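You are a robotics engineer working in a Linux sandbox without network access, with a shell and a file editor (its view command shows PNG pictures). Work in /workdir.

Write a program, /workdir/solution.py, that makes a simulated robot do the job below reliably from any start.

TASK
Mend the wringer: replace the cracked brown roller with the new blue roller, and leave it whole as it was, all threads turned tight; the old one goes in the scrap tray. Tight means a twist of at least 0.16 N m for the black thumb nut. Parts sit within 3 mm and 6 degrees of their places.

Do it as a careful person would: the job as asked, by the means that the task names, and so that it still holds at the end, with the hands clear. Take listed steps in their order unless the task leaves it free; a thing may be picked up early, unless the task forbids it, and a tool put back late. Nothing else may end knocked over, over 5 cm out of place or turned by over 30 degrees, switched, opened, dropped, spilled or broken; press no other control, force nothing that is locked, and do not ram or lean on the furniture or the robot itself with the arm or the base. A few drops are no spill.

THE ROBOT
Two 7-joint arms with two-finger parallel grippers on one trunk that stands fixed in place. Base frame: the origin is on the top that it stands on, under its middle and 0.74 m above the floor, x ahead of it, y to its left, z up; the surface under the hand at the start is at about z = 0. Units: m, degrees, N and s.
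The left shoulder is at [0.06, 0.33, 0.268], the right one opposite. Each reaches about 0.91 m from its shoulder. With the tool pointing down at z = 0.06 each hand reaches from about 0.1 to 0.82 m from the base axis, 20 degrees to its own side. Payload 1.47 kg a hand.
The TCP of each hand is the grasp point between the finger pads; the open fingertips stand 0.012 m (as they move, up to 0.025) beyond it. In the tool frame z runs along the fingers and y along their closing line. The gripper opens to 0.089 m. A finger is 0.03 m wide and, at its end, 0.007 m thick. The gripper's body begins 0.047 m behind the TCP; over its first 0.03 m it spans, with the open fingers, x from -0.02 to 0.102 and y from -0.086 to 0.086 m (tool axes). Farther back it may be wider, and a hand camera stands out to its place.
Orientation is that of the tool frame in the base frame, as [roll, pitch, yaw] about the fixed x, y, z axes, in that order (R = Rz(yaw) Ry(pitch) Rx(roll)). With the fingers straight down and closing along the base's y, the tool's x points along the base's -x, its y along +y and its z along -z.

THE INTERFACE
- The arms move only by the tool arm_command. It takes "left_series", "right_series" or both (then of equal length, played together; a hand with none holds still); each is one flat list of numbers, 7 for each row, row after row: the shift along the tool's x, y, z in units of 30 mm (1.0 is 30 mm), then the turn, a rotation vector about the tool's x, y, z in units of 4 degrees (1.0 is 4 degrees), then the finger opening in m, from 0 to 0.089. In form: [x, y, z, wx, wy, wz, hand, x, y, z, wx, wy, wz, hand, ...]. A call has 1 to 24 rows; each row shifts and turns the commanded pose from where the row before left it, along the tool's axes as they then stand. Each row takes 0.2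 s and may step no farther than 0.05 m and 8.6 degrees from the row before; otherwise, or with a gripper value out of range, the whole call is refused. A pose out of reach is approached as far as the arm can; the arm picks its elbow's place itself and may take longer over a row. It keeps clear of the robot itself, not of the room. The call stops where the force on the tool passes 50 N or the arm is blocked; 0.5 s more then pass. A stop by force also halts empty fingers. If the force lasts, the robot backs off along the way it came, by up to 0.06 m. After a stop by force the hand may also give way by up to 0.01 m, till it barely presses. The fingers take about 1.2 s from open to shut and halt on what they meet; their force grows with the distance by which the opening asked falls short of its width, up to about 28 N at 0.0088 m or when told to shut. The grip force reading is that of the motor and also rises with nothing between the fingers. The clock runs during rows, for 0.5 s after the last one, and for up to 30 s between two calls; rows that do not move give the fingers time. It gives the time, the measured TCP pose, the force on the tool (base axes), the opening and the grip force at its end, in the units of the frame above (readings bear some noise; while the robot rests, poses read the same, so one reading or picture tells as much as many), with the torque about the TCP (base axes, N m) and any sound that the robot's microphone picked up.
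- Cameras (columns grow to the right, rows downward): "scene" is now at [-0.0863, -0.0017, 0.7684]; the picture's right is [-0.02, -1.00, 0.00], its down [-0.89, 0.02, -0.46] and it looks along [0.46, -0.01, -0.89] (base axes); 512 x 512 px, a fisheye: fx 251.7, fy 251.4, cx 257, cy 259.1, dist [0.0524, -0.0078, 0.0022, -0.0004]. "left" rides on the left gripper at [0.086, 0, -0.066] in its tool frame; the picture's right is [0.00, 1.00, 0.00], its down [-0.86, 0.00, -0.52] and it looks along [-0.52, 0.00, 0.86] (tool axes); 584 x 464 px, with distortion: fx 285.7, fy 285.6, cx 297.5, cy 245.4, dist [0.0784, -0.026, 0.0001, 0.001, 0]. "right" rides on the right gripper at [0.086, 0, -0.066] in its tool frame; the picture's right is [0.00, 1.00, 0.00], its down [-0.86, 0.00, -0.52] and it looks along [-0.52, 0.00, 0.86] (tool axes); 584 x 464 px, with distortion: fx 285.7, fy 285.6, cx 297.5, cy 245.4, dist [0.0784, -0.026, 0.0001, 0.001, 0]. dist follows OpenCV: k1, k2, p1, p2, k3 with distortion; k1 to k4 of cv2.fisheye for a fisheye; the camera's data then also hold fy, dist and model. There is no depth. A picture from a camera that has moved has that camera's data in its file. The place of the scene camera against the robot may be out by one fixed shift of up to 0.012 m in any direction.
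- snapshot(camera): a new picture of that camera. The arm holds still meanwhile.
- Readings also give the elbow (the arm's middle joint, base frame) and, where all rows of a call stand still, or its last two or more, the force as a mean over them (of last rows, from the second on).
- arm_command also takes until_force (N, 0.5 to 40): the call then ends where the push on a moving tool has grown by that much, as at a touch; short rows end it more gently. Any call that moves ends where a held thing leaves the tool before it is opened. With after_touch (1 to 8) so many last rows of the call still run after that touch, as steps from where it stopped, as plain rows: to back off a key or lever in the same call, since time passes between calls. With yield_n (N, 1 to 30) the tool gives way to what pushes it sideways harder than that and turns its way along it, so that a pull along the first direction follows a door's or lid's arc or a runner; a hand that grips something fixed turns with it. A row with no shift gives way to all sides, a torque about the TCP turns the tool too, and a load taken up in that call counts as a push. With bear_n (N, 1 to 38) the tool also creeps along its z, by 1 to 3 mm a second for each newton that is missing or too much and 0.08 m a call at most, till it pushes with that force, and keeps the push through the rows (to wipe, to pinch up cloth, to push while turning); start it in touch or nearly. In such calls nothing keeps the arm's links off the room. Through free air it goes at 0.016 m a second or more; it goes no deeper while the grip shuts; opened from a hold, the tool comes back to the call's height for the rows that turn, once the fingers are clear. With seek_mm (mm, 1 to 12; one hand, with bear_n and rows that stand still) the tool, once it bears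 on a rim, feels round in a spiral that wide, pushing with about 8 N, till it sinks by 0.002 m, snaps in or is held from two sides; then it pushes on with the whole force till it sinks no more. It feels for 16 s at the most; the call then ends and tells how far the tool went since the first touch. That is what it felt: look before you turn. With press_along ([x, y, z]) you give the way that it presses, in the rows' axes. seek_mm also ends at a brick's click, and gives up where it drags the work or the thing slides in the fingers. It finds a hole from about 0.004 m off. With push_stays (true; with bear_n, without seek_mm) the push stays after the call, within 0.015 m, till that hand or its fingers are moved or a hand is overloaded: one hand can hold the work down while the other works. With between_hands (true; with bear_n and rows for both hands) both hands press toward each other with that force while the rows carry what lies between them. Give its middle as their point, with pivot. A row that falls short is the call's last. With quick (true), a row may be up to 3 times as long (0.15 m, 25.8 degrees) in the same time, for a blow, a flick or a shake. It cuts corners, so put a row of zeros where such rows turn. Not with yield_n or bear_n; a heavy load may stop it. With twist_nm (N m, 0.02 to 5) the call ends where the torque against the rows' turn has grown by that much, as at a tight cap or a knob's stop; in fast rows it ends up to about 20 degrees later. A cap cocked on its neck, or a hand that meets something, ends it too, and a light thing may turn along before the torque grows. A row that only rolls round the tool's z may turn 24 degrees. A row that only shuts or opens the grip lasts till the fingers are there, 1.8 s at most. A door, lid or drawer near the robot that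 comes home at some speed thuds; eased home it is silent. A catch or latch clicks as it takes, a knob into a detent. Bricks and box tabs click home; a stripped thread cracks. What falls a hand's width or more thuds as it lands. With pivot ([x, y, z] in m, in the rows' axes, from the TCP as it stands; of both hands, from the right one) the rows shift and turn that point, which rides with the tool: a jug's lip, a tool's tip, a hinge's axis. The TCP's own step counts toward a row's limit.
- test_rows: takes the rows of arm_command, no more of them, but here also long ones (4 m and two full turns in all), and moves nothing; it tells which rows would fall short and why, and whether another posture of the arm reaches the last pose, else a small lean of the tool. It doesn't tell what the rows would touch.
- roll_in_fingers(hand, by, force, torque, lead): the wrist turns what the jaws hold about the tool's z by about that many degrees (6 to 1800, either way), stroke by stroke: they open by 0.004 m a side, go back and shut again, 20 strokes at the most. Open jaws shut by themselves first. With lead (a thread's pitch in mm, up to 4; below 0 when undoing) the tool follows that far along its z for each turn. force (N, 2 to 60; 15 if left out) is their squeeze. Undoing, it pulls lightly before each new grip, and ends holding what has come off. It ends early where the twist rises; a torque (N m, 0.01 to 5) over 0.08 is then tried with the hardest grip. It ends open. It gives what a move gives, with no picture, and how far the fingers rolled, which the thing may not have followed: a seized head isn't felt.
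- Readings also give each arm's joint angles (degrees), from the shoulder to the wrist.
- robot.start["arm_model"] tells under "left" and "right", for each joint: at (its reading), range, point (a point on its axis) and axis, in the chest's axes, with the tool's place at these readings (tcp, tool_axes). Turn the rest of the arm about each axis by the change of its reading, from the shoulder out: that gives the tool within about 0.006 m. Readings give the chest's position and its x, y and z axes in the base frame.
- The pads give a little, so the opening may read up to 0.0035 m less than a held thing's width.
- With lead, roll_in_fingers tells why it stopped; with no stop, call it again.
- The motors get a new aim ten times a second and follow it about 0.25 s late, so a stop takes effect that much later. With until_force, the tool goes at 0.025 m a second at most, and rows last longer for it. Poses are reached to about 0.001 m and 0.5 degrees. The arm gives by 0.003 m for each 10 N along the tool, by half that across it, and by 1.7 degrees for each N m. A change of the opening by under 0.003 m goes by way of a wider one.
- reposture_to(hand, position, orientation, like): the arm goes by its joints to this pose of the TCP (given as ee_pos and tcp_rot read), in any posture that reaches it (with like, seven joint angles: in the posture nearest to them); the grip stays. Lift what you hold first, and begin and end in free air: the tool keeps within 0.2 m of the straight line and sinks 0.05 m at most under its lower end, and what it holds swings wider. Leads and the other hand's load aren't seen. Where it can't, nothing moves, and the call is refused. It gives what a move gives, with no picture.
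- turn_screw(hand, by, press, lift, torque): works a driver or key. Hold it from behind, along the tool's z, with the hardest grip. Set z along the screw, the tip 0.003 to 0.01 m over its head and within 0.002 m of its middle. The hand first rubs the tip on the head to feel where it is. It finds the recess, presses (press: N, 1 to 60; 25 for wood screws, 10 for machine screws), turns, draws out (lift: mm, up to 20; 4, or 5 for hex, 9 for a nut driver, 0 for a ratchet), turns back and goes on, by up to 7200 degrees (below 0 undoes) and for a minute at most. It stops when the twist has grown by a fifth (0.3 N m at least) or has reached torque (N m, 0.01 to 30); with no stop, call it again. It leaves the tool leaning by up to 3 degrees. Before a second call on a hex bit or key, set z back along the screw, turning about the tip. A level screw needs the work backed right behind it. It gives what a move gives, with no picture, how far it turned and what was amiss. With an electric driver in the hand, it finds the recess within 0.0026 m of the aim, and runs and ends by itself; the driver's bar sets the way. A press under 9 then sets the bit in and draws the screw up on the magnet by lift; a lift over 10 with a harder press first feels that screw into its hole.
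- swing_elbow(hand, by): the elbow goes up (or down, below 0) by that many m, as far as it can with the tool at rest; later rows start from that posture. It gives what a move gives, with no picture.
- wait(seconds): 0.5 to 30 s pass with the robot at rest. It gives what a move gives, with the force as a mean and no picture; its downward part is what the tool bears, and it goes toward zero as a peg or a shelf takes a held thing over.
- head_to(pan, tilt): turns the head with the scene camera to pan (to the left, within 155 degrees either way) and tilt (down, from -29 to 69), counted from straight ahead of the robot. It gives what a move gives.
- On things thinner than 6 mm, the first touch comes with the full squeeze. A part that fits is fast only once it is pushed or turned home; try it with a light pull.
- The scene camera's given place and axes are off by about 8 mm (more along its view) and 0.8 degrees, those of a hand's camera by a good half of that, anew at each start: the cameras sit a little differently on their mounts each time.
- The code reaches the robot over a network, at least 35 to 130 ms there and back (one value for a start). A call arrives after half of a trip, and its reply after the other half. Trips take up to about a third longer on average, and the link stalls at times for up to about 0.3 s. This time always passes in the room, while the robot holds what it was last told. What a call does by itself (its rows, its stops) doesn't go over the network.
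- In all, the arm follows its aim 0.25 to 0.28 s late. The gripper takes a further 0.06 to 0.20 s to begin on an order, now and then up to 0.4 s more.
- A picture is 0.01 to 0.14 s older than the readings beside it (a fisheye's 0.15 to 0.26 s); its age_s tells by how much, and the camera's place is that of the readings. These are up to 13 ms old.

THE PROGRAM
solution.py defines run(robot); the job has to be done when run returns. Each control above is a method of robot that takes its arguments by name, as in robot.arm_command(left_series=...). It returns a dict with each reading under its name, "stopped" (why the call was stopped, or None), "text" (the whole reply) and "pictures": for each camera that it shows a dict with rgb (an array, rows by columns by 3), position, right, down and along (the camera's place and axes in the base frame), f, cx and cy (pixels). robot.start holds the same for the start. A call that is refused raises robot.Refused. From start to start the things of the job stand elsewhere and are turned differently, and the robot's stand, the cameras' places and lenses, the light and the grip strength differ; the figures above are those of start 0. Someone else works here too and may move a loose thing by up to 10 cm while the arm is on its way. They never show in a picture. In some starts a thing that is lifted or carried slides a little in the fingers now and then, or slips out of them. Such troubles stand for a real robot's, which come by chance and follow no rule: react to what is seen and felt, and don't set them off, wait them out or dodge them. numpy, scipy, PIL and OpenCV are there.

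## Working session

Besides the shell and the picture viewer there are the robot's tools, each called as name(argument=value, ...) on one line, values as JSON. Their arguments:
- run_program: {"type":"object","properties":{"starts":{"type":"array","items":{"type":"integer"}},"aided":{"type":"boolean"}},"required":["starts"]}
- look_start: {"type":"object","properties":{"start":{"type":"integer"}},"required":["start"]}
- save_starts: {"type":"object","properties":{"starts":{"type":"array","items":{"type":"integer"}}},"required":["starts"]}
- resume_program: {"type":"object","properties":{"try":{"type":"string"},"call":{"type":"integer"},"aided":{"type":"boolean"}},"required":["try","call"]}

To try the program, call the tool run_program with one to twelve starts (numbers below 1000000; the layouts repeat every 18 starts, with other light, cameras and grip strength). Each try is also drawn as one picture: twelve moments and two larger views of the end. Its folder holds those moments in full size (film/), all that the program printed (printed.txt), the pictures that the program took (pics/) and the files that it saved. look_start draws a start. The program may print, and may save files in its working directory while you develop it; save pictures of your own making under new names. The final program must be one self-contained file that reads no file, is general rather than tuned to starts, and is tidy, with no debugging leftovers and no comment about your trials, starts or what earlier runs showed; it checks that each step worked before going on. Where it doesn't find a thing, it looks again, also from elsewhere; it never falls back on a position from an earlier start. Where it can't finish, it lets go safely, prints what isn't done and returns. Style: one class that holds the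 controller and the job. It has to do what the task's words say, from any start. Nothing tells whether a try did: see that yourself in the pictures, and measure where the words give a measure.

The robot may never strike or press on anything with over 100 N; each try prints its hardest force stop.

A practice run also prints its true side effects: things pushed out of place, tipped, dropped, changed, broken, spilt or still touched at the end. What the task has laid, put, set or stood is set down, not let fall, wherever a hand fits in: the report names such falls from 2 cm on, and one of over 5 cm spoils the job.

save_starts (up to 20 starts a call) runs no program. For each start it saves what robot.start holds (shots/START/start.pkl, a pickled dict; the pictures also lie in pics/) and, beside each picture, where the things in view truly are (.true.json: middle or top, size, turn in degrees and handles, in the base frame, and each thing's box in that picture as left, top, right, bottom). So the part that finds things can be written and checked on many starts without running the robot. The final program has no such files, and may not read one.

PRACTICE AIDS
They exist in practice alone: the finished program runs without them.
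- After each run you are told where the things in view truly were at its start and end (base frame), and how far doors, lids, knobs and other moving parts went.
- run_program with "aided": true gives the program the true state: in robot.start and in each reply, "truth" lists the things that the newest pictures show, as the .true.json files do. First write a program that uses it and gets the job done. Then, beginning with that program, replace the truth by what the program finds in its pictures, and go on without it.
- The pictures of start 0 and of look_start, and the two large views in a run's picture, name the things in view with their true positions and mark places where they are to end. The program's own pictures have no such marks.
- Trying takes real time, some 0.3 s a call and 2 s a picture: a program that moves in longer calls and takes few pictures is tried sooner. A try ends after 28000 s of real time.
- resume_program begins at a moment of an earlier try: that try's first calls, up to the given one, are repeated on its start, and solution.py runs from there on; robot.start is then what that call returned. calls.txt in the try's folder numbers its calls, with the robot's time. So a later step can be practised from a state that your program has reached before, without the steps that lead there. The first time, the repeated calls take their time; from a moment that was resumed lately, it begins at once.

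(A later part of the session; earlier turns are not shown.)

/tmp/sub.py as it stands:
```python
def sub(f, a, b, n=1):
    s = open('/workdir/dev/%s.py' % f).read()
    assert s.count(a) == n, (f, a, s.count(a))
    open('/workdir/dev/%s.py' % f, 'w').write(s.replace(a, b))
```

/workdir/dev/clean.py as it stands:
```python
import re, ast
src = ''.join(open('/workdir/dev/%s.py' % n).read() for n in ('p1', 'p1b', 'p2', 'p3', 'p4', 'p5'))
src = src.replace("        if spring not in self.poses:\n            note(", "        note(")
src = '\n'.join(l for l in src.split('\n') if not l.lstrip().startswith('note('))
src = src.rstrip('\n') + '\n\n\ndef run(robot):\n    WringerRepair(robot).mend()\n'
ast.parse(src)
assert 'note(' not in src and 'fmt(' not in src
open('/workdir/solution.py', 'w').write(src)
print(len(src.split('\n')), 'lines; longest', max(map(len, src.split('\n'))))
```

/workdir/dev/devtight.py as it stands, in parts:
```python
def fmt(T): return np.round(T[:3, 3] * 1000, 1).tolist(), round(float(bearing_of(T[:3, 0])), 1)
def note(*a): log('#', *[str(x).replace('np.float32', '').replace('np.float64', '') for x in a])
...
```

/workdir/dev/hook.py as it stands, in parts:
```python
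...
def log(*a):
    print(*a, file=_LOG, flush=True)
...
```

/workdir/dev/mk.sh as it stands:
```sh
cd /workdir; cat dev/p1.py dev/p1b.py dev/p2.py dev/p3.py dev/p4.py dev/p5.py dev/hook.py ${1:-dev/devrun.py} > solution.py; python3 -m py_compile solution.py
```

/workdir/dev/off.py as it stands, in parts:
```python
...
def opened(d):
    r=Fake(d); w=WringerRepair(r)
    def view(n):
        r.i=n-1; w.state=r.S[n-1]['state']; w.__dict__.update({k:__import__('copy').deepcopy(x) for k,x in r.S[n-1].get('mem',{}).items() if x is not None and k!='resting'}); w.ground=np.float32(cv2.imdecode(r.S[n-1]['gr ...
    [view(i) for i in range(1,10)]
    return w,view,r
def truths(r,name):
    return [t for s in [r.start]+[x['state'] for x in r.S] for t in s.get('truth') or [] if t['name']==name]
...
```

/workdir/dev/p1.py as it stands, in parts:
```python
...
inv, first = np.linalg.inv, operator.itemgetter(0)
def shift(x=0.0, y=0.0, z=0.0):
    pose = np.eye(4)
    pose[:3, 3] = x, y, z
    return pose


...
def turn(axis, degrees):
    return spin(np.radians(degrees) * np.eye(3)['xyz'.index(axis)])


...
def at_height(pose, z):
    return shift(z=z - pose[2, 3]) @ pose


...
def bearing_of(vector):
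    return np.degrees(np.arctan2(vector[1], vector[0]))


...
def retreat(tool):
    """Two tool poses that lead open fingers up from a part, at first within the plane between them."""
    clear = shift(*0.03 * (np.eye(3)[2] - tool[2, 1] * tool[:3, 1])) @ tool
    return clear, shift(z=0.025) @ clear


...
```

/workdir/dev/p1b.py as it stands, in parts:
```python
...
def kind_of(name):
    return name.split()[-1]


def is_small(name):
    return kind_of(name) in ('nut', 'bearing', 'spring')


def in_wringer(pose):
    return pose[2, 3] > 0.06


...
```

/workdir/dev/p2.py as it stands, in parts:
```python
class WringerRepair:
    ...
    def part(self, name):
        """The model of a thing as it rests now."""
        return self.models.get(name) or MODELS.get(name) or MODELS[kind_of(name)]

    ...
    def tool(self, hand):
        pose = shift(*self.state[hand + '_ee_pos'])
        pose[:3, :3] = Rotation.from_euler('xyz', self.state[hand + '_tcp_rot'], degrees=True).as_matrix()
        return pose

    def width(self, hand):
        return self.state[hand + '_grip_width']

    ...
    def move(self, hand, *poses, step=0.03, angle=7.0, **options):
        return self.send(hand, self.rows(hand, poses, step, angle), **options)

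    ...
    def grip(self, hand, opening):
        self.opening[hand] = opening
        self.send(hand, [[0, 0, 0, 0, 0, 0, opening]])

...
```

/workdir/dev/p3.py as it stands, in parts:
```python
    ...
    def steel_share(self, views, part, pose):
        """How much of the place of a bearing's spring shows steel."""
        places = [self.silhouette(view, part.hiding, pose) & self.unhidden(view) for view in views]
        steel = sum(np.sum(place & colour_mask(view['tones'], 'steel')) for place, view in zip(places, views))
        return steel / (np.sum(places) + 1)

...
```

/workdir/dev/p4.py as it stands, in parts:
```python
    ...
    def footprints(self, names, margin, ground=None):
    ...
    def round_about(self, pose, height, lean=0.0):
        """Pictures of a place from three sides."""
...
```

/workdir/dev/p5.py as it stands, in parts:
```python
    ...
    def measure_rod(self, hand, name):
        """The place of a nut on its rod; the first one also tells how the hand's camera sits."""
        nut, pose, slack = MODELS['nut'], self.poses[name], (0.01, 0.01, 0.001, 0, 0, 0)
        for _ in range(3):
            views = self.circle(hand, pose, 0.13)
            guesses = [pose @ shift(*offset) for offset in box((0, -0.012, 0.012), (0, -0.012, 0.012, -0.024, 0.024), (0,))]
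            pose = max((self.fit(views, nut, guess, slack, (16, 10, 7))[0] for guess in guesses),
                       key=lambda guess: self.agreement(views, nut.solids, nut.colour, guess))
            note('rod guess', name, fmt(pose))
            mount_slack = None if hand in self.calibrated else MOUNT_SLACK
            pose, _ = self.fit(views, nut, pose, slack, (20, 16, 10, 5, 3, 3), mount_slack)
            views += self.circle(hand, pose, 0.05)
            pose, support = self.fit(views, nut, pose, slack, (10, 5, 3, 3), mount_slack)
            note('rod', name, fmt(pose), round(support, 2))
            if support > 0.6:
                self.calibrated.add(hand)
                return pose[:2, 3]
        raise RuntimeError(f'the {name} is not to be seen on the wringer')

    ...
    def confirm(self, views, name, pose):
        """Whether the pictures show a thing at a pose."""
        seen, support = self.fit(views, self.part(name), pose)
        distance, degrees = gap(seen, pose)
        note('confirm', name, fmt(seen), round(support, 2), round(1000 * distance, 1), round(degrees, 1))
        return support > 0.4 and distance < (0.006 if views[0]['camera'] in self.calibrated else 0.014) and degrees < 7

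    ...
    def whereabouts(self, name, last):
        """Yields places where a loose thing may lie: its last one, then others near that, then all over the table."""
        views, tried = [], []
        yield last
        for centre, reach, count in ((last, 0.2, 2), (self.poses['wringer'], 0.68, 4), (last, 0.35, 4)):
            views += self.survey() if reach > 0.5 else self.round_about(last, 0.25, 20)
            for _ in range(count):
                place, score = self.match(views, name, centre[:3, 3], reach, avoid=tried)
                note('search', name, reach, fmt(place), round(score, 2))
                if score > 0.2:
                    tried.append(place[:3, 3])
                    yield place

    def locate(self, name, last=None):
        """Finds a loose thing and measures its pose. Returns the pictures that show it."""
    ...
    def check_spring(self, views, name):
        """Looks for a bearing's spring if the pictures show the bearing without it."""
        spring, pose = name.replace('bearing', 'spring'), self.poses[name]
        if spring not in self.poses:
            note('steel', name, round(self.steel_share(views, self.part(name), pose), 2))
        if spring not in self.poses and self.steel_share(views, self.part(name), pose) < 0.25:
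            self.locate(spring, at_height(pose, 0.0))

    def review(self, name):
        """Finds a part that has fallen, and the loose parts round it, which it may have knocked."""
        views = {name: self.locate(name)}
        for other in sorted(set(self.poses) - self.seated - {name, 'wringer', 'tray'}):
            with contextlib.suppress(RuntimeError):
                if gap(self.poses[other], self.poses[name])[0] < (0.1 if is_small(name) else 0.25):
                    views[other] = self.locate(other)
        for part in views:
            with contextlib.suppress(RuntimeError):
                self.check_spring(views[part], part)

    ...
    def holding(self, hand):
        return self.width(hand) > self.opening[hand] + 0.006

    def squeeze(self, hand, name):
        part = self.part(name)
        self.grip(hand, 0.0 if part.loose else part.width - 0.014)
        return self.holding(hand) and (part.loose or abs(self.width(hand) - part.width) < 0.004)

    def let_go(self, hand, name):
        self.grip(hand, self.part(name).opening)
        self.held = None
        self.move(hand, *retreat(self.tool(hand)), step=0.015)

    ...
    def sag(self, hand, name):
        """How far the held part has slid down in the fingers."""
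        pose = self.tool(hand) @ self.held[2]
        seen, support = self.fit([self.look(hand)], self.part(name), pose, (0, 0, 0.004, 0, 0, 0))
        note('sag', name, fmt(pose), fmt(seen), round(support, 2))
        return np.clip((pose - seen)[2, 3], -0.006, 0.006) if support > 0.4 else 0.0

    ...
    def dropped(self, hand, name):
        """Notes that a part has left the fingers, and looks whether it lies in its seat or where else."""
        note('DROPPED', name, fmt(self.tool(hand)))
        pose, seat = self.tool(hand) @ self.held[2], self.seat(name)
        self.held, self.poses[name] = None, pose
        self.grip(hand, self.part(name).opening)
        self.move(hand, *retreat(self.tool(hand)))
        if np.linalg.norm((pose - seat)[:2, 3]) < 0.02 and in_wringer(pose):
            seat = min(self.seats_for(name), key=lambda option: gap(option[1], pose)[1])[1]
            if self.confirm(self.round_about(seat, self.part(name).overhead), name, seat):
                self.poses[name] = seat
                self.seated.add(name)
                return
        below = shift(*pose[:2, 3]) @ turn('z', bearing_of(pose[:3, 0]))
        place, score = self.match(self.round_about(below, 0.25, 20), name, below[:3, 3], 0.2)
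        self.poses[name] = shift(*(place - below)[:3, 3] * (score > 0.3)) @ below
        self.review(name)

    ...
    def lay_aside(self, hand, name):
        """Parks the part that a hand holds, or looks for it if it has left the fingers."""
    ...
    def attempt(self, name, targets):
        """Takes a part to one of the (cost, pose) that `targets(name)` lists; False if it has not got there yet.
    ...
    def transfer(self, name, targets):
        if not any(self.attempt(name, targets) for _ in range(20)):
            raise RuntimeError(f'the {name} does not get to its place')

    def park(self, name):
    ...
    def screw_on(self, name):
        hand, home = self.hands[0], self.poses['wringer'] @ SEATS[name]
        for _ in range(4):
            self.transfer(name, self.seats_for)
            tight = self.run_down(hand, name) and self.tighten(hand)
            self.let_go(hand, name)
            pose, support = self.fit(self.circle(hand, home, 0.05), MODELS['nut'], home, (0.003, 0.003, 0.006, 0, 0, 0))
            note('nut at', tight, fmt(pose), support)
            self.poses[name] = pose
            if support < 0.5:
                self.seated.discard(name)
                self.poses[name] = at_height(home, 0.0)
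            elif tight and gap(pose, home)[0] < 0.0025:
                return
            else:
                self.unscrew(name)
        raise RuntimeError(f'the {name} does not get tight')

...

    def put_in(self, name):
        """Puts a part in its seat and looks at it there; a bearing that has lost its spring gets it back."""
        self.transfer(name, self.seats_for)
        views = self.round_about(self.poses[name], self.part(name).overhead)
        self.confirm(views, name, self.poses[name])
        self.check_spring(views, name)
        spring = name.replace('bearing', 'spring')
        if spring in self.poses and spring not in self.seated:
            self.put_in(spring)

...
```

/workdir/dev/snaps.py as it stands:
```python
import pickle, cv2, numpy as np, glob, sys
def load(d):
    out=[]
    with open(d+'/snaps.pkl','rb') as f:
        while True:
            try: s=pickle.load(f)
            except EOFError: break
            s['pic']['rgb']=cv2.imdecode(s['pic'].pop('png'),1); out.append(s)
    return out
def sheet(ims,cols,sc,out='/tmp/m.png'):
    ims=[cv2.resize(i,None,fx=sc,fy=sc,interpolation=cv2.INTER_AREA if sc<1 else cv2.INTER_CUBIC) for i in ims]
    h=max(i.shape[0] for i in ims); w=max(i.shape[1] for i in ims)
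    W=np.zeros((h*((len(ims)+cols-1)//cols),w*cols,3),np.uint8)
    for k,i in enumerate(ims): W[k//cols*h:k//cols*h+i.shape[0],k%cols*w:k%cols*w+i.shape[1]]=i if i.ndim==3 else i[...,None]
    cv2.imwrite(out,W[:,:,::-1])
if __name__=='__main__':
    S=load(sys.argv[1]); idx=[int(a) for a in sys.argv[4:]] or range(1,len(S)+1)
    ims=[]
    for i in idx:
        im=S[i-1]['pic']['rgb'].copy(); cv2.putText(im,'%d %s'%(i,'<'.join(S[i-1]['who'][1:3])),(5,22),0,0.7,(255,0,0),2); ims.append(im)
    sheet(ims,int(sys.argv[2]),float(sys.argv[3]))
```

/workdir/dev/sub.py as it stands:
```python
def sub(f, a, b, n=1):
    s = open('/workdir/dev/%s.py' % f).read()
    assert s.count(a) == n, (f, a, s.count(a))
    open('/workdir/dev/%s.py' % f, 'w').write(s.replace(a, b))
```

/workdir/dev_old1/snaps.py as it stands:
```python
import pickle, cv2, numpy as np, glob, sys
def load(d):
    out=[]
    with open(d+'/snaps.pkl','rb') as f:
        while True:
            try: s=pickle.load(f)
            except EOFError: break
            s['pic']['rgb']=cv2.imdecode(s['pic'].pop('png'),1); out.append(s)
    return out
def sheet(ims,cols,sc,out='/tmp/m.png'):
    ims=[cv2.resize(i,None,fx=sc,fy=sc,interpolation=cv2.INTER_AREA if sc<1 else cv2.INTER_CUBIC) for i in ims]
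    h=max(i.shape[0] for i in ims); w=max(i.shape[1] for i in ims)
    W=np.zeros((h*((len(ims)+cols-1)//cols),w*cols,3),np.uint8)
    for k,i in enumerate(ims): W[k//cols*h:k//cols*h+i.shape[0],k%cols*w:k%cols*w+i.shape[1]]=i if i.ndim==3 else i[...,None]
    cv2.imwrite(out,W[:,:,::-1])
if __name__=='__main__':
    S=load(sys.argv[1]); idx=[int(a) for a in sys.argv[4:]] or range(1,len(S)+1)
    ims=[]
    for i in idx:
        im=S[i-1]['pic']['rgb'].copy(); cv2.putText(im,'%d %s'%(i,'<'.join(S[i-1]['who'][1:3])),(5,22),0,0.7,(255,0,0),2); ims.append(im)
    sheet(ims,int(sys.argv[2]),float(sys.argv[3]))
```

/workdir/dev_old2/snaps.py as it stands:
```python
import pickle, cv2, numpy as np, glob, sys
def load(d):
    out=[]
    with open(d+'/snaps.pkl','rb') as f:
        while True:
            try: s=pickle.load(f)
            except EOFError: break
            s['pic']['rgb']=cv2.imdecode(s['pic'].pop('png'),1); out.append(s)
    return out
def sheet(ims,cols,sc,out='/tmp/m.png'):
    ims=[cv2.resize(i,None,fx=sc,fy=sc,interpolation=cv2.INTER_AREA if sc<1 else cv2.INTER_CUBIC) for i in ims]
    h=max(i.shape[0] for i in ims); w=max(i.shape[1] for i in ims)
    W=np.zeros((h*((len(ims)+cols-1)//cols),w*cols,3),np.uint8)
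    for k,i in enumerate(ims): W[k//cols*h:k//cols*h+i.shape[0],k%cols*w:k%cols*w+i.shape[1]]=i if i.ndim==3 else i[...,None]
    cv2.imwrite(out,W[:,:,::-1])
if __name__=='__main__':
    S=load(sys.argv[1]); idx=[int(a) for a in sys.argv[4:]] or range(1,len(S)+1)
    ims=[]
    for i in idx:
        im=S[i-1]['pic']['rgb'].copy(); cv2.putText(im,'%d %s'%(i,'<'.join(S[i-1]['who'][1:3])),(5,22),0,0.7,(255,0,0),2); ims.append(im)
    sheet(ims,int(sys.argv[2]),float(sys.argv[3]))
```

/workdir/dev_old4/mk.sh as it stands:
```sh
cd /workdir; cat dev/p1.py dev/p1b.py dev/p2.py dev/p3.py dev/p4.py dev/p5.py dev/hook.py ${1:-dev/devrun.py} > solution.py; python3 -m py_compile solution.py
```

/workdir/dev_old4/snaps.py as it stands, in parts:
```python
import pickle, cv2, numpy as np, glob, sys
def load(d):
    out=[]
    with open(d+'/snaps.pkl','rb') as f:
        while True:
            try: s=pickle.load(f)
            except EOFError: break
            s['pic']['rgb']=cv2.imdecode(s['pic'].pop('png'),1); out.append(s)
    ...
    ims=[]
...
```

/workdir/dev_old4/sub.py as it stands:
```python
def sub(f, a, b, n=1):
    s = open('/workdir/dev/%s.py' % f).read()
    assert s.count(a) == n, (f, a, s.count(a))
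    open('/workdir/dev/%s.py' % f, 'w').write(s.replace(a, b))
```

```bash
cd /workdir && mkdir -p dev_old5 && cp dev/p*.py dev_old5/ && python3 - <<'E'
exec(open('/workdir/dev/sub.py').read())
sub('p1b', '''def is_small(name):''', '''def spring_of(name):
    return name.replace('bearing', 'spring') if kind_of(name) == 'bearing' else None


def is_small(name):''')
sub('p1b', '''def in_wringer(pose):''', '''def beneath(pose):
    """The level pose on the table under a pose."""
    return shift(*pose[:2, 3]) @ turn('z', bearing_of(pose[:3, 0]))


def in_wringer(pose):''')
sub('p5', "return self.width(hand) > self.opening[hand] + 0.006", "return self.width(hand) > self.opening[hand] + 0.0095")
sub('p5', '''        spring, pose = name.replace('bearing', 'spring'), self.poses[name]
        if spring not in self.poses:
            note('steel', name, round(self.steel_share(views, self.part(name), pose), 2))
        if spring not in self.poses and self.steel_share(views, self.part(name), pose) < 0.25:
            self.locate(spring, at_height(pose, 0.0))
''', '''        spring, pose = spring_of(name), self.poses[name]
        if spring and spring not in self.poses and self.steel_share(views, self.part(name), pose) < 0.25:
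            self.locate(spring, beneath(pose))

    def loose_parts(self, but):
        return sorted(set(self.poses) - self.seated - {but, 'wringer', 'tray'})

    def crowd(self, name):
        """The loose parts that lie within a finger's width of one."""
        around = self.footprints([name], 0.025) > 0
        return [other for other in self.loose_parts(name) if self.footprints([other], 0.0)[around].any()]
''')
sub('p5', "for other in sorted(set(self.poses) - self.seated - {name, 'wringer', 'tray'}):", "for other in self.loose_parts(name):")
sub('p5', '''        """Notes that a part has left the fingers, and looks whether it lies in its seat or where else."""
        note('DROPPED', name, fmt(self.tool(hand)))
        pose, seat = self.tool(hand) @ self.held[2], self.seat(name)
        self.held, self.poses[name] = None, pose
        self.grip(hand, self.part(name).opening)
        self.move(hand, *retreat(self.tool(hand)))
''', '''        """Notes that a part has left the fingers, and looks whether it lies in its seat or where else.

        A bearing's spring that has stayed in the fingers is parked first."""
        note('DROPPED', name, fmt(self.tool(hand)), self.width(hand))
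        pose, seat = self.tool(hand) @ self.held[2], self.seat(name)
        below = self.poses[name] = beneath(pose)
        if spring_of(name) and self.width(hand) > self.opening[hand] + 0.004 and self.squeeze(hand, spring_of(name)):
            self.held = hand, spring_of(name), self.held[2]
            self.lay_aside(hand, spring_of(name))
        else:
            self.let_go(hand, name)
''')
sub('p5', '''        below = shift(*pose[:2, 3]) @ turn('z', bearing_of(pose[:3, 0]))
        place, score''', '''        place, score''')
sub('p5', '''        pose = self.tool(hand) @ self.held[2]
        self.poses[name] = shift(*pose[:2, 3]) @ turn('z', bearing_of(pose[:3, 0]))
''', '''        self.poses[name] = beneath(self.tool(hand) @ self.held[2])
''')
sub('p5', '''        if not any(self.attempt(name, targets) for _ in range(20)):
            raise RuntimeError(f'the {name} does not get to its place')
''', '''        """Tries till a part is at a target. Where that drags on, the parts that crowd it are moved away."""
        for count in range(20):
            try:
                if self.attempt(name, targets):
                    return
            except RuntimeError:
                if count > 8 or not self.crowd(name):
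                    raise
            for other in self.crowd(name) if count > 1 else ():
                note('crowded by', other)
                with contextlib.suppress(RuntimeError):
                    self.attempt(other, self.parking)
        raise RuntimeError(f'the {name} does not get to its place')
''')
sub('p5', '''        self.transfer(name, self.seats_for)
        views = self.round_about(self.poses[name], self.part(name).overhead)
        self.confirm(views, name, self.poses[name])
        self.check_spring(views, name)
        spring = name.replace('bearing', 'spring')
        if spring in self.poses and spring not in self.seated:
            self.put_in(spring)
''', '''        for _ in range(3):
            self.transfer(name, self.seats_for)
            views = self.round_about(self.poses[name], self.part(name).overhead)
            if self.confirm(views, name, self.poses[name]) or not self.found_astray(name):
                self.check_spring(views, name)
                if spring_of(name) in self.loose_parts(name):
                    self.put_in(spring_of(name))
                return
        raise RuntimeError(f'the {name} does not stay in its seat')
''')
sub('p5', '''    def put_in(self, name):''', '''    def found_astray(self, name):
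        """Whether a part that was felt to go into its seat lies somewhere else after all."""
        with contextlib.suppress(RuntimeError):
            self.locate(name, beneath(self.poses[name]))
            self.seated.discard(name)
        return name not in self.seated

    def put_in(self, name):''')
sub('p5', "self.poses[name] = at_height(home, 0.0)", "self.poses[name] = beneath(home)")
E
sed -i '/src = src.replace("        if spring not in self.poses/d' dev/clean.py; python3 dev/clean.py; sh dev/mk.sh
```

```text
1509 lines; longest 137
```

run_program(starts=[203,216,217,218,220,221,222,226,228,229,230,231], aided=true)

```text
start 203: the program ran to its end; ended at 1254 s after 583 calls; force stops 0; side effects: none; picture: runs/022_start203/film.png
truly, at the start (base frame, m): white geared roller middle [0.294, 0.02, 0.062], turned -90.0 degrees; blue roller middle [0.12, 0.221, 0.02], turned -4.0 degrees; pressure bar middle [0.294, 0.02, 0.176], turned -90.0 degrees; black thumb nut middle [0.295, 0.17, 0.195], turned -90.0 degrees; black thumb nut middle [0.295, -0.13, 0.195], turned -90.0 degrees; cracked brown roller middle [0.294, 0.02, 0.102], turned -90.0 degrees; wringer scrap top [0.365, -0.33, 0.004], turned -90.0 degrees; leaflet middle [0.569, -0.018, 0.133], turned -97.0 degrees
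truly, at the end (base frame, m): white geared roller middle [0.295, 0.02, 0.062], turned -90.0 degrees; blue roller middle [0.295, 0.02, 0.102], turned 90.0 degrees; pressure bar middle [0.295, 0.019, 0.176], turned -90.0 degrees; bronze bearing middle [0.294, -0.085, 0.129], turned -90.0 degrees; black thumb nut middle [0.295, 0.17, 0.195], turned 86.0 degrees; black thumb nut middle [0.295, -0.13, 0.195], turned 157.0 degrees; cracked brown roller middle [0.363, -0.328, 0.024], turned 179.0 degrees; wringer scrap top [0.365, -0.33, 0.004], turned -90.0 degrees
done 1254.3

start 216: the program ran to its end; ended at 1361 s after 647 calls; force stops 0; side effects: none; picture: runs/022_start216/film.png
truly, at the start (base frame, m): white geared roller middle [0.294, -0.03, 0.062], turned -90.0 degrees; blue roller middle [0.194, 0.176, 0.02], turned 169.0 degrees; pressure bar middle [0.294, -0.03, 0.176], turned -90.0 degrees; bronze bearing middle [0.295, 0.075, 0.129], turned -90.0 degrees; bronze bearing middle [0.295, -0.135, 0.129], turned -90.0 degrees; black thumb nut middle [0.295, 0.12, 0.195], turned -90.0 degrees; black thumb nut middle [0.295, -0.18, 0.195], turned -90.0 degrees; cracked brown roller middle [0.294, -0.03, 0.102], turned -90.0 degrees; wringer scrap top [0.365, -0.38, 0.004], turned -90.0 degrees; leaflet middle [0.659, -0.044, 0.133], turned -103.0 degrees
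truly, at the end (base frame, m): white geared roller middle [0.295, -0.03, 0.062], turned -90.0 degrees; blue roller middle [0.295, -0.031, 0.102], turned 90.0 degrees; pressure bar middle [0.295, -0.031, 0.176], turned -90.0 degrees; black thumb nut middle [0.295, 0.12, 0.195], turned 12.0 degrees; black thumb nut middle [0.295, -0.18, 0.195], turned 25.0 degrees; cracked brown roller middle [0.366, -0.38, 0.024], turned 0.0 degrees; wringer scrap top [0.365, -0.38, 0.004], turned -90.0 degrees; scrap tray middle [0.365, -0.38, 0.015], turned -90.0 degrees
done 1361.3

start 217: the program ran to its end; ended at 1380 s after 737 calls; force stops 0; side effects: none; picture: runs/022_start217/film.png
truly, at the start (base frame, m): white geared roller middle [0.195, 0.32, 0.062], turned -90.0 degrees; blue roller middle [0.057, 0.507, 0.02], turned -67.0 degrees; pressure bar middle [0.194, 0.32, 0.176], turned -90.0 degrees; bronze bearing middle [0.195, 0.425, 0.129], turned -90.0 degrees; pressure spring middle [0.195, 0.425, 0.151], turned -90.0 degrees; black thumb nut middle [0.195, 0.47, 0.195], turned -90.0 degrees; black thumb nut middle [0.195, 0.17, 0.195], turned -90.0 degrees; cracked brown roller middle [0.195, 0.32, 0.102], turned -90.0 degrees; wringer scrap top [0.265, -0.03, 0.004], turned -90.0 degrees
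truly, at the end (base frame, m): white geared roller middle [0.195, 0.32, 0.062], turned -90.0 degrees; blue roller middle [0.195, 0.319, 0.102], turned -90.0 degrees; pressure bar middle [0.195, 0.321, 0.176], turned -90.0 degrees; bronze bearing middle [0.195, 0.214, 0.129], turned -90.0 degrees; pressure spring middle [0.195, 0.215, 0.151], turned -90.0 degrees; black thumb nut middle [0.195, 0.47, 0.195], turned -18.0 degrees; black thumb nut middle [0.195, 0.17, 0.195], turned -102.0 degrees; cracked brown roller middle [0.265, -0.031, 0.024], turned 179.0 degrees; wringer scrap top [0.265, -0.03, 0.004], turned -90.0 degrees; leaflet middle [0.486, 0.383, 0.133], turned -69.0 degrees
done 1380.1

start 218: the program ran to its end; ended at 1290 s after 627 calls; force stops 0; side effects: none; picture: runs/022_start218/film.png
truly, at the start (base frame, m): white geared roller middle [0.294, 0.32, 0.062], turned -90.0 degrees; blue roller middle [0.077, 0.508, 0.02], turned 122.0 degrees; pressure bar middle [0.294, 0.32, 0.176], turned -90.0 degrees; black thumb nut middle [0.295, 0.47, 0.195], turned -90.0 degrees; black thumb nut middle [0.295, 0.17, 0.195], turned -90.0 degrees; cracked brown roller middle [0.294, 0.32, 0.102], turned -90.0 degrees; wringer scrap top [0.365, -0.03, 0.004], turned -90.0 degrees
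truly, at the end (base frame, m): white geared roller middle [0.294, 0.32, 0.062], turned -90.0 degrees; blue roller middle [0.295, 0.32, 0.102], turned 90.0 degrees; pressure bar middle [0.295, 0.319, 0.176], turned -90.0 degrees; bronze bearing middle [0.295, 0.425, 0.129], turned -90.0 degrees; bronze bearing middle [0.295, 0.215, 0.129], turned -90.0 degrees; pressure spring middle [0.294, 0.215, 0.151], turned -89.0 degrees; black thumb nut middle [0.295, 0.47, 0.195], turned 42.0 degrees; black thumb nut middle [0.295, 0.17, 0.195], turned 54.0 degrees; cracked brown roller middle [0.368, -0.028, 0.024], turned 179.0 degrees; wringer scrap top [0.365, -0.03, 0.004], turned -90.0 degrees
done 1289.8

start 220: the program ran to its end; ended at 1372 s after 633 calls; force stops 0; side effects: none; picture: runs/022_start220/film.png
truly, at the start (base frame, m): white geared roller middle [0.244, 0.02, 0.062], turned -90.0 degrees; blue roller middle [0.257, 0.21, 0.02], turned -179.0 degrees; pressure bar middle [0.244, 0.02, 0.176], turned -90.0 degrees; black thumb nut middle [0.245, 0.17, 0.195], turned -90.0 degrees; black thumb nut middle [0.245, -0.13, 0.195], turned -90.0 degrees; cracked brown roller middle [0.244, 0.02, 0.102], turned -90.0 degrees; wringer scrap top [0.315, -0.33, 0.004], turned -90.0 degrees; leaflet middle [0.642, -0.02, 0.133], turned -83.0 degrees
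truly, at the end (base frame, m): white geared roller middle [0.244, 0.02, 0.062], turned -90.0 degrees; blue roller middle [0.245, 0.02, 0.102], turned -90.0 degrees; pressure bar middle [0.245, 0.02, 0.176], turned -90.0 degrees; black thumb nut middle [0.245, 0.17, 0.195], turned -2.0 degrees; black thumb nut middle [0.245, -0.13, 0.195], turned -3.0 degrees; cracked brown roller middle [0.316, -0.328, 0.024], turned 179.0 degrees; wringer scrap top [0.315, -0.33, 0.004], turned -90.0 degrees
done 1371.7

start 221: the program ran to its end; ended at 1319 s after 603 calls; force stops 0; side effects: none; picture: runs/022_start221/film.png
truly, at the start (base frame, m): white geared roller middle [0.294, 0.02, 0.062], turned -90.0 degrees; blue roller middle [0.12, 0.221, 0.02], turned -4.0 degrees; pressure bar middle [0.294, 0.02, 0.176], turned -90.0 degrees; black thumb nut middle [0.295, 0.17, 0.195], turned -90.0 degrees; black thumb nut middle [0.295, -0.13, 0.195], turned -90.0 degrees; cracked brown roller middle [0.294, 0.02, 0.102], turned -90.0 degrees; wringer scrap top [0.365, -0.33, 0.004], turned -90.0 degrees; leaflet middle [0.569, -0.018, 0.133], turned -97.0 degrees
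truly, at the end (base frame, m): white geared roller middle [0.294, 0.02, 0.062], turned -90.0 degrees; blue roller middle [0.295, 0.021, 0.102], turned 90.0 degrees; pressure bar middle [0.295, 0.02, 0.176], turned -90.0 degrees; bronze bearing middle [0.294, -0.085, 0.129], turned -90.0 degrees; black thumb nut middle [0.295, 0.17, 0.195], turned 110.0 degrees; black thumb nut middle [0.295, -0.13, 0.195], turned 154.0 degrees; cracked brown roller middle [0.364, -0.327, 0.024], turned 0.0 degrees; wringer scrap top [0.365, -0.33, 0.004], turned -90.0 degrees
done 1318.5

start 222: the program ran to its end; ended at 1322 s after 605 calls; force stops 0; side effects: none; picture: runs/022_start222/film.png
truly, at the start (base frame, m): white geared roller middle [0.294, 0.02, 0.062], turned -90.0 degrees; blue roller middle [0.162, 0.163, 0.02], turned -105.0 degrees; pressure bar middle [0.294, 0.02, 0.176], turned -90.0 degrees; bronze bearing middle [0.295, 0.125, 0.129], turned -90.0 degrees; bronze bearing middle [0.295, -0.085, 0.129], turned -90.0 degrees; black thumb nut middle [0.295, 0.17, 0.195], turned -90.0 degrees; black thumb nut middle [0.295, -0.13, 0.195], turned -90.0 degrees; cracked brown roller middle [0.294, 0.02, 0.102], turned -90.0 degrees; wringer scrap top [0.365, -0.33, 0.004], turned -90.0 degrees; scrap tray middle [0.365, -0.33, 0.015], turned -90.0 degrees
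truly, at the end (base frame, m): white geared roller middle [0.294, 0.02, 0.062], turned -90.0 degrees; blue roller middle [0.295, 0.019, 0.102], turned -90.0 degrees; pressure bar middle [0.295, 0.02, 0.176], turned -90.0 degrees; bronze bearing middle [0.294, -0.086, 0.129], turned 90.0 degrees; black thumb nut middle [0.295, 0.17, 0.195], turned 25.0 degrees; black thumb nut middle [0.295, -0.13, 0.195], turned 55.0 degrees; cracked brown roller middle [0.365, -0.328, 0.024], turned 179.0 degrees; wringer scrap top [0.365, -0.33, 0.004], turned -90.0 degrees
done 1321.4

start 226: the program ran to its end; ended at 1422 s after 580 calls; force stops 0; side effects: none; picture: runs/022_start226/film.png
truly, at the start (base frame, m): white geared roller middle [0.195, 0.32, 0.062], turned -90.0 degrees; blue roller middle [0.063, 0.631, 0.02], turned -57.0 degrees; pressure bar middle [0.194, 0.32, 0.176], turned -90.0 degrees; bronze bearing middle [0.195, 0.425, 0.129], turned -90.0 degrees; pressure spring middle [0.195, 0.425, 0.151], turned -90.0 degrees; black thumb nut middle [0.195, 0.47, 0.195], turned -90.0 degrees; black thumb nut middle [0.195, 0.17, 0.195], turned -90.0 degrees; cracked brown roller middle [0.195, 0.32, 0.102], turned -90.0 degrees; wringer scrap top [0.265, -0.03, 0.004], turned -90.0 degrees
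truly, at the end (base frame, m): white geared roller middle [0.195, 0.32, 0.062], turned -90.0 degrees; blue roller middle [0.454, 0.306, 0.02], turned -101.0 degrees; pressure bar middle [0.41, 0.711, 0.01], turned -60.0 degrees; bronze bearing middle [0.289, 0.529, 0.021], turned -90.0 degrees; pressure spring middle [0.289, 0.529, 0.043], turned -90.0 degrees; bronze bearing middle [0.488, 0.259, 0.022], turned 4.0 degrees; pressure spring middle [0.5, 0.26, 0.04], turned 22.0 degrees; black thumb nut middle [0.33, 0.47, 0.009], turned -4.0 degrees; black thumb nut middle [0.33, 0.169, 0.009], turned 61.0 degrees; cracked brown roller middle [0.266, -0.031, 0.024], turned 179.0 degrees; wringer scrap top [0.265, -0.03, 0.004], turned -90.0 degrees
Stopped, as no hand can move the new roller. Not done: put in the new roller, put in the near bearing, put in the far bearing, put in the bar, screw on the near nut, screw on the far nut, check the old roller
done 1422.1

start 228: the program ran to its end; ended at 3649 s after 1660 calls; force stops 0; side effects: none; picture: runs/022_start228/film.png
truly, at the start (base frame, m): white geared roller middle [0.195, 0.32, 0.062], turned -90.0 degrees; blue roller middle [0.058, 0.624, 0.02], turned 87.0 degrees; pressure bar middle [0.194, 0.32, 0.176], turned -90.0 degrees; bronze bearing middle [0.195, 0.425, 0.129], turned -90.0 degrees; pressure spring middle [0.195, 0.425, 0.151], turned -90.0 degrees; black thumb nut middle [0.195, 0.47, 0.195], turned -90.0 degrees; black thumb nut middle [0.195, 0.17, 0.195], turned -90.0 degrees; cracked brown roller middle [0.195, 0.32, 0.102], turned -90.0 degrees; wringer scrap top [0.265, -0.03, 0.004], turned -90.0 degrees
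truly, at the end (base frame, m): white geared roller middle [0.195, 0.32, 0.062], turned -90.0 degrees; blue roller middle [0.195, 0.32, 0.102], turned -90.0 degrees; pressure bar middle [0.195, 0.32, 0.176], turned -90.0 degrees; bronze bearing middle [0.195, 0.215, 0.129], turned 90.0 degrees; pressure spring middle [0.196, 0.215, 0.151], turned -115.0 degrees; black thumb nut middle [0.195, 0.47, 0.195], turned 31.0 degrees; black thumb nut middle [0.195, 0.17, 0.195], turned 54.0 degrees; cracked brown roller middle [0.265, -0.032, 0.024], turned 180.0 degrees; wringer scrap top [0.265, -0.03, 0.004], turned -90.0 degrees; leaflet middle [0.481, 0.358, 0.133], turned -72.0 degrees
done 3649.2

start 229: the program ran to its end; ended at 1253 s after 597 calls; force stops 0; side effects: none; picture: runs/022_start229/film.png
truly, at the start (base frame, m): white geared roller middle [0.294, 0.02, 0.062], turned -90.0 degrees; blue roller middle [0.144, 0.046, 0.02], turned 73.0 degrees; pressure bar middle [0.294, 0.02, 0.176], turned -90.0 degrees; black thumb nut middle [0.295, 0.17, 0.195], turned -90.0 degrees; black thumb nut middle [0.295, -0.13, 0.195], turned -90.0 degrees; cracked brown roller middle [0.294, 0.02, 0.102], turned -90.0 degrees; wringer scrap top [0.365, -0.33, 0.004], turned -90.0 degrees; leaflet middle [0.669, 0.025, 0.133], turned -97.0 degrees; scrap tray middle [0.365, -0.33, 0.015], turned -90.0 degrees
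truly, at the end (base frame, m): white geared roller middle [0.294, 0.02, 0.062], turned -90.0 degrees; blue roller middle [0.296, 0.02, 0.102], turned 90.0 degrees; pressure bar middle [0.294, 0.019, 0.176], turned -90.0 degrees; bronze bearing middle [0.295, -0.085, 0.129], turned -90.0 degrees; black thumb nut middle [0.295, 0.17, 0.195], turned 25.0 degrees; black thumb nut middle [0.295, -0.13, 0.195], turned -3.0 degrees; cracked brown roller middle [0.366, -0.331, 0.024], turned 180.0 degrees; wringer scrap top [0.365, -0.33, 0.004], turned -90.0 degrees
done 1253.3

start 230: the program ran to its end; ended at 1384 s after 694 calls; force stops 0; side effects: none; picture: runs/022_start230/film.png
truly, at the start (base frame, m): white geared roller middle [0.195, 0.32, 0.062], turned -90.0 degrees; blue roller middle [-0.002, 0.724, 0.02], turned 39.0 degrees; pressure bar middle [0.194, 0.32, 0.176], turned -90.0 degrees; bronze bearing middle [0.195, 0.425, 0.129], turned -90.0 degrees; pressure spring middle [0.195, 0.425, 0.151], turned -90.0 degrees; black thumb nut middle [0.195, 0.47, 0.195], turned -90.0 degrees; black thumb nut middle [0.195, 0.17, 0.195], turned -90.0 degrees; cracked brown roller middle [0.195, 0.32, 0.102], turned -90.0 degrees; wringer scrap top [0.265, -0.03, 0.004], turned -90.0 degrees; scrap tray middle [0.265, -0.03, 0.015], turned -90.0 degrees
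truly, at the end (base frame, m): white geared roller middle [0.195, 0.32, 0.062], turned -90.0 degrees; blue roller middle [0.195, 0.32, 0.102], turned -90.0 degrees; pressure bar middle [0.195, 0.32, 0.176], turned -90.0 degrees; bronze bearing middle [0.195, 0.215, 0.129], turned -90.0 degrees; pressure spring middle [0.194, 0.215, 0.151], turned -89.0 degrees; black thumb nut middle [0.195, 0.47, 0.195], turned 10.0 degrees; black thumb nut middle [0.195, 0.17, 0.195], turned 27.0 degrees; cracked brown roller middle [0.265, -0.032, 0.024], turned 180.0 degrees; wringer scrap top [0.265, -0.03, 0.004], turned -90.0 degrees
done 1383.4

start 231: the program ran to its end; ended at 2607 s after 1148 calls; force stops 0; side effects: none; picture: runs/022_start231/film.png
truly, at the start (base frame, m): white geared roller middle [0.195, 0.32, 0.062], turned -90.0 degrees; blue roller middle [0.145, 0.53, 0.02], turned 163.0 degrees; pressure bar middle [0.194, 0.32, 0.176], turned -90.0 degrees; black thumb nut middle [0.195, 0.47, 0.195], turned -90.0 degrees; black thumb nut middle [0.195, 0.17, 0.195], turned -90.0 degrees; cracked brown roller middle [0.195, 0.32, 0.102], turned -90.0 degrees; wringer scrap top [0.265, -0.03, 0.004], turned -90.0 degrees; scrap tray middle [0.265, -0.03, 0.015], turned -90.0 degrees
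truly, at the end (base frame, m): white geared roller middle [0.195, 0.32, 0.062], turned -90.0 degrees; blue roller middle [0.195, 0.321, 0.102], turned 90.0 degrees; pressure bar middle [0.195, 0.32, 0.176], turned -90.0 degrees; bronze bearing middle [0.196, 0.214, 0.129], turned -90.0 degrees; pressure spring middle [0.195, 0.214, 0.151], turned -7.0 degrees; black thumb nut middle [0.195, 0.47, 0.195], turned 143.0 degrees; black thumb nut middle [0.195, 0.17, 0.195], turned 161.0 degrees; cracked brown roller middle [0.265, -0.029, 0.024], turned 180.0 degrees; wringer scrap top [0.265, -0.03, 0.004], turned -90.0 degrees; leaflet middle [0.488, 0.324, 0.133], turned -81.0 degrees
done 2607.3
```

```bash
cd /workdir; for d in runs/022_*; do echo "== $d $(cat $d/printed.txt | head -2 | cut -c1-60)"; grep -E "^# (DROPPED|missed|caught|search|Trace|nut at|tight|crowded)|REFUSED|blocked" $d/log.txt | cut -c1-100 | grep -v -E "nut at True|tight.*rose" ; done
```

```text
== runs/022_start203 done 1254.3
== runs/022_start216 done 1361.3
# missed new roller None 0.0554
== runs/022_start217 done 1380.1
# caught True 0.03
# caught True 0.09
# caught True 0.06
== runs/022_start218 done 1289.8
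== runs/022_start220 done 1371.7
== runs/022_start221 done 1318.5
== runs/022_start222 done 1321.4
== runs/022_start226 Stopped, as no hand can move the new roller. Not done: put i
done 1422.1
# DROPPED new roller ([203.8, 319.8, 164.4], 89.9) 0.0259
# search new roller 0.2 ([384.1, 283.9, 0.0], 171.0) 0.23
# search far bearing 0.2 ([474.0, 258.8, 0.0], 0.0) 0.42
# search far bearing 0.2 ([166.0, 346.8, 0.0], 0.0) 0.14
# search far bearing 0.68 ([319.2, 680.0, 0.0], 0.0) 0.75
# search far bearing 0.68 ([335.2, 624.0, 0.0], 0.0) 0.47
# search far bearing 0.68 ([307.2, 620.0, 0.0], 0.0) 0.39
# search far bearing 0.68 ([147.2, 680.0, 0.0], 0.0) 0.36
# search far bearing 0.35 ([146.0, 70.8, 0.0], 0.0) 0.37
# search far bearing 0.35 ([334.0, 582.8, 0.0], 0.0) 0.33
# search far bearing 0.35 ([202.0, 14.8, 0.0], 0.0) 0.32
# search far bearing 0.35 ([398.0, 10.8, 0.0], 0.0) 0.3
# Traceback (most recent call last):
== runs/022_start228 done 3649.2
# caught False 0.3
# caught True 0.02
# caught True -0.03
# caught True -0.02
# caught True 0.04
# caught True -0.15
# caught True 0.06
# caught False -0.36
# caught True 0.02
# caught True -0.13
# caught False -0.31
# caught True -0.8
# caught True 0.62
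# caught True -0.12
# missed far bearing stopped in row 12 (left hand): the force on the tool changed by as much as was 
# search far spring 0.2 ([339.1, 295.0, 0.0], 0.0) 1.29
== runs/022_start229 done 1253.3
== runs/022_start230 done 1383.4
== runs/022_start231 done 2607.3
# DROPPED far bearing ([302.6, 215.3, 164.1], -173.2) 0.0099
# DROPPED old roller ([312.4, 294.2, 165.8], 81.3) 0.0262
# missed far bearing stopped in row 11 (left hand): the force on the tool changed by as much as was 
# DROPPED far bearing ([349.7, 214.1, 115.1], 97.9) 0.0098
# DROPPED near nut ([136.3, 661.2, 69.7], 108.3) 0.0164
```

```bash
cd /workdir && cat > dev/lg.sh <<'E'
grep -E "^#|  true" runs/$1/log.txt | cut -c1-${3:-180} | awk '!(/^  true/ && $0==last){print} /^  true/{last=$0}' | grep -v -E "^# (match|rod|found|wringer|recentre)" | sed -n "$2p"
E
sh dev/lg.sh 022_start226 '3,70' | grep -v tray
```

```text
# plan bar left True ([195.2, 307.7, 197.2], 90.0) [ 0.    0.5  -0.87] ([416.1, 699.4, 31.2], 120.0) [-0.25  0.43 -0.87]
# set down bar 3.1 True
# plan far bearing left True ([206.8, 215.0, 141.7], 180.0) [-0.53  0.   -0.85] ([355.8, 280.1, 33.7], -120.0) [-0.27 -0.46 -0.85]
# set down far bearing 0.5 True
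# plan near bearing left True ([206.9, 425.0, 141.7], 180.0) [-0.53  0.   -0.85] ([301.7, 530.0, 33.7], 180.0) [-0.53  0.   -0.85]
# set down near bearing 0.4 True
# plan old roller left True ([202.2, 320.0, 116.4], 90.0) [-0.44  0.   -0.9 ] ([265.6, -30.1, 40.0], -0.4) [-0. -0. -1.]
# set down old roller 0.2 True
# recognise old roller ([266.2, -29.2, 4.0], 179.6) [('old roller', ([266.5, -30.9, 4.0], 178.9), (0.95), (0.84))]
  true [(' roller', [0.063, 0.631, 0.02], -57.0, 0), ('umb nut', [0.33, 0.47, 0.009], -4.0, 0)]
  true [(' roller', [0.063, 0.631, 0.02], -57.0, 0), ('bearing', [0.289, 0.529, 0.021], -90.0, 0)]
# recognise new roller ([63.6, 632.3, 0.0], 123.0) [('new roller', ([63.2, 631.3, 0.0], 123.0), (0.97), (0.81))]
# plan new roller left True ([63.2, 631.3, 36.0], 123.0) [ 0.  0. -1.] ([202.2, 320.0, 116.4], 90.0) [-0.44  0.   -0.9 ]
  true [(' roller', [0.063, 0.631, 0.02], -57.0, 0), ('umb nut', [0.33, 0.47, 0.009], -4.0, 0)]
# confirm new roller ([63.4, 631.3, 0.0], 122.9) 0.87 0.2 0.0
# DROPPED new roller ([203.8, 319.8, 164.4], 89.9) 0.0259
  true [('umb nut', [0.33, 0.169, 0.009], 61.0, 0), ('umb nut', [0.33, 0.47, 0.009], -4.0, 0)]
  true [(' roller', [0.454, 0.306, 0.02], -101.0, 141), ('umb nut', [0.33, 0.169, 0.009], 61.0, 0)]
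# confirm new roller ([189.9, 319.7, 82.0], 88.0) 0.05 5.3 2.0
  true [('umb nut', [0.33, 0.169, 0.009], 61.0, 0), ('umb nut', [0.33, 0.47, 0.009], -4.0, 0)]
  true [(' roller', [0.454, 0.306, 0.02], -101.0, 141), ('umb nut', [0.33, 0.169, 0.009], 61.0, 0)]
  true [('umb nut', [0.33, 0.169, 0.009], 61.0, 0), ('umb nut', [0.33, 0.47, 0.009], -4.0, 0)]
  true [(' roller', [0.454, 0.306, 0.02], -101.0, 141), ('umb nut', [0.33, 0.169, 0.009], 61.0, 0)]
  true [('umb nut', [0.33, 0.169, 0.009], 61.0, 0), ('umb nut', [0.33, 0.47, 0.009], -4.0, 0)]
  true [(' roller', [0.454, 0.306, 0.02], -101.0, 141), ('umb nut', [0.33, 0.169, 0.009], 61.0, 0)]
# search new roller 0.2 ([384.1, 283.9, 0.0], 171.0) 0.23
  true [(' roller', [0.454, 0.306, 0.02], -101.0, 141), ('bearing', [0.488, 0.259, 0.022], 4.0, 33)]
# recognise new roller ([452.1, 303.9, 0.0], 81.0) [('new roller', ([453.7, 306.0, 0.0], 78.2), (0.96), (0.89))]
  true [('umb nut', [0.33, 0.169, 0.009], 61.0, 0), (' roller', [0.454, 0.306, 0.02], -101.0, 141)]
# search far bearing 0.2 ([474.0, 258.8, 0.0], 0.0) 0.42
  true [('bearing', [0.488, 0.259, 0.022], 4.0, 33), (' spring', [0.5, 0.26, 0.04], 22.0, 33)]
# recognise far bearing ([476.0, 258.8, 0.0], 0.0) [('edgewise bearing', ([476.9, 260.7, 0.0], 3.6), (0.81), (0.28)), ('lying bearing', ([475.3, 260.4, 0.0], 2.8), (0.79), (0.28))]
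# search far bearing 0.2 ([166.0, 346.8, 0.0], 0.0) 0.14
# search far bearing 0.68 ([319.2, 680.0, 0.0], 0.0) 0.75
  true [('ure bar', [0.41, 0.711, 0.01], -60.0, 0), ('bearing', [0.289, 0.529, 0.021], -90.0, 0)]
# search far bearing 0.68 ([335.2, 624.0, 0.0], 0.0) 0.47
  true [('bearing', [0.289, 0.529, 0.021], -90.0, 0), (' spring', [0.289, 0.529, 0.043], -90.0, 0)]
# recognise far bearing ([337.2, 620.0, 0.0], 0.0) [('bearing', ([333.4, 619.6, 0.0], -0.0), (0.26), (0.24)), ('lying bearing', ([334.2, 607.5, 0.0], 89.6), (0.22), (0.25))]
# search far bearing 0.68 ([307.2, 620.0, 0.0], 0.0) 0.39
# recognise far bearing ([329.2, 620.0, 0.0], 0.0) [('edgewise bearing', ([331.3, 619.2, 0.0], -90.5), (0.23), (0.3)), ('lying bearing', ([331.9, 619.0, 0.0], -91.9), (0.22), (0.29
# search far bearing 0.68 ([147.2, 680.0, 0.0], 0.0) 0.36
# recognise far bearing ([163.2, 676.0, 0.0], 0.0) [('lying bearing', ([166.2, 683.6, 0.0], 0.2), (0.13), (0.41)), ('edgewise bearing', ([166.1, 683.4, 0.0], 0.8), (0.13), (0.41))]
  true [('umb nut', [0.33, 0.169, 0.009], 61.0, 0), (' roller', [0.454, 0.306, 0.02], -101.0, 141)]
# search far bearing 0.35 ([146.0, 70.8, 0.0], 0.0) 0.37
# recognise far bearing ([220.0, 84.8, 0.0], 0.0) [('lying bearing', ([202.2, 92.3, 0.0], -90.2), (0.21), (0.09)), ('edgewise bearing', ([202.1, 92.7, 0.0], -90.1), (0.19), (0.09))
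# search far bearing 0.35 ([334.0, 582.8, 0.0], 0.0) 0.33
  true [('bearing', [0.289, 0.529, 0.021], -90.0, 0), (' spring', [0.289, 0.529, 0.043], -90.0, 0)]
# recognise far bearing ([338.0, 618.8, 0.0], 0.0) [('lying bearing', ([334.6, 627.1, 0.0], -89.9), (0.2), (0.24)), ('bearing', ([333.3, 619.8, 0.0], -0.4), (0.21), (0.22))]
# search far bearing 0.35 ([202.0, 14.8, 0.0], 0.0) 0.32
# recognise far bearing ([216.0, 72.8, 0.0], 0.0) [('bearing', ([219.7, 97.9, 0.0], 88.7), (0.18), (0.2)), ('lying bearing', ([216.9, 94.4, 4.0], -88.7), (0.19), (0.19))]
# search far bearing 0.35 ([398.0, 10.8, 0.0], 0.0) 0.3
# recognise far bearing ([406.0, -3.2, 0.0], 0.0) [('edgewise bearing', ([404.3, -1.3, 0.0], -152.4), (0.06), (0.42)), ('lying bearing', ([405.8, -1.6, 0.0], -150.3), (0.05), (0.4)
  true [('umb nut', [0.33, 0.169, 0.009], 61.0, 0), ('bearing', [0.488, 0.259, 0.022], 4.0, 33)]
# recognise far nut ([329.7, 169.4, 0.0], 0.0) [('nut', ([330.1, 169.2, 0.0], 100.1), (0.92), (0.88)), ('upturned nut', ([330.3, 169.1, 0.0], 100.1), (0.45), (0.83))]
  true [('umb nut', [0.33, 0.47, 0.009], -4.0, 0), ('bearing', [0.289, 0.529, 0.021], -90.0, 0)]
# recognise near nut ([330.0, 470.7, 0.0], 0.0) [('nut', ([329.7, 470.1, 0.0], -164.3), (0.83), (0.9)), ('upturned nut', ([329.8, 470.2, 0.0], -164.3), (0.33), (0.81))]
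```

```bash
cd /workdir && grep -n -B8 "recognise new roller (\[452" runs/022_start226/log.txt | grep snap; grep -B12 "recognise far bearing (\[476" runs/022_start226/log.txt | grep snap; tail -32 runs/022_start226/log.txt | cut -c1-200 | grep -v -E "^    |File"; python3 - <<'E'
exec(open('/workdir/dev/off.py').read())
w,view,r=opened('runs/022_start226')
print(truths(r,'leaflet')[:1], len(r.S))
E
```

```text
447-  snap 52 left look<round_about<locate<review
450-  snap 53 left look<round_about<locate<review
  snap 60 left look<round_about<locate<review
  snap 61 left look<round_about<locate<review
  snap 62 left look<round_about<locate<review
  snap 117 left look<round_about<locate<attempt
  true [(' roller', [0.454, 0.306, 0.02], -101.0, 141), ('bearing', [0.488, 0.259, 0.022], 4.0, 33)]
1408.8 l glide<round_about<locate [0.4532, 0.3055, 0.2653] [179.9, 0.1, 30.1] F [0.5, -0.4, 1.1] T [0.0, 0.02, 0.02] w 0.0888 0.1 [-1, -16, 4, 127, 1, 69, 32]  
1412.2 l glide<round_about<locate [0.4527, 0.3044, 0.2763] [-179.9, 0.1, 116.5] F [-0.2, -1.0, -0.2] T [0.0, 0.0, 0.03] w 0.0888 0.1 [-12, -17, 13, 126, 4, 71, 116]  
  snap 118 left look<round_about<locate<attempt
  true [(' roller', [0.454, 0.306, 0.02], -101.0, 141), ('bearing', [0.488, 0.259, 0.022], 4.0, 33)]
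1417.2 l glide<round_about<locate [0.4545, 0.3078, 0.2752] [-179.7, 0.1, -3.4] F [-0.5, -0.4, -0.1] T [-0.01, 0.0, -0.03] w 0.0888 0.0 [3, -16, 1, 125, 0, 70, 0]  
  snap 119 left look<round_about<locate<attempt
  true [(' roller', [0.454, 0.306, 0.02], -101.0, 141), ('bearing', [0.488, 0.259, 0.022], 4.0, 33)]
# match new roller ([453.7, 306.0, 0.0], 81.0) 0.87
# recognise new roller ([453.7, 306.0, 0.0], 81.0) [('new roller', ([453.8, 306.1, 0.0], 78.3), (0.96), (0.89))]
# Traceback (most recent call last):
RuntimeError: no hand can move the new roller

1419.7 l rise<relocate<stow [0.4553, 0.3086, 0.3614] [-179.7, 0.0, -3.3] F [-0.8, 0.5, -0.4] T [-0.01, 0.0, -0.03] w 0.0561 0.2 [3, -16, 0, 111, 0, 84, 0]  
1421.3 l swing<relocate<stow [0.2743, 0.5093, 0.4196] [179.9, -20.1, 40.1] F [-0.1, -0.5, -0.2] T [-0.01, 0.01, 0.03] w 0.0561 0.1 [-40, -52, 0, 132, 0, 80, 0]  
1422.1 l relocate<stow<withdraw [0.2757, 0.5104, 0.4207] [-179.9, -20.0, 40.0] F [-0.3, -0.7, 0.2] T [0.02, 0.0, 0.01] w 0.0561 0.2 [-39, -52, 0, 132, 0, 80, 0]  
  snap 120 scene look
[{'name': 'leaflet', 'centre': [0.57, 0.275, 0.133], 'size': [0.42, 0.193, 0.265], 'yaw': -85.0, 'tilt': 0, 'foot_top_z': [0.0, 0.265]}] 120
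```

```bash
cd /workdir && python3 dev/snaps.py runs/022_start226 3 0.9 117 118 119 60 61 62
```

```text
(no output)
```

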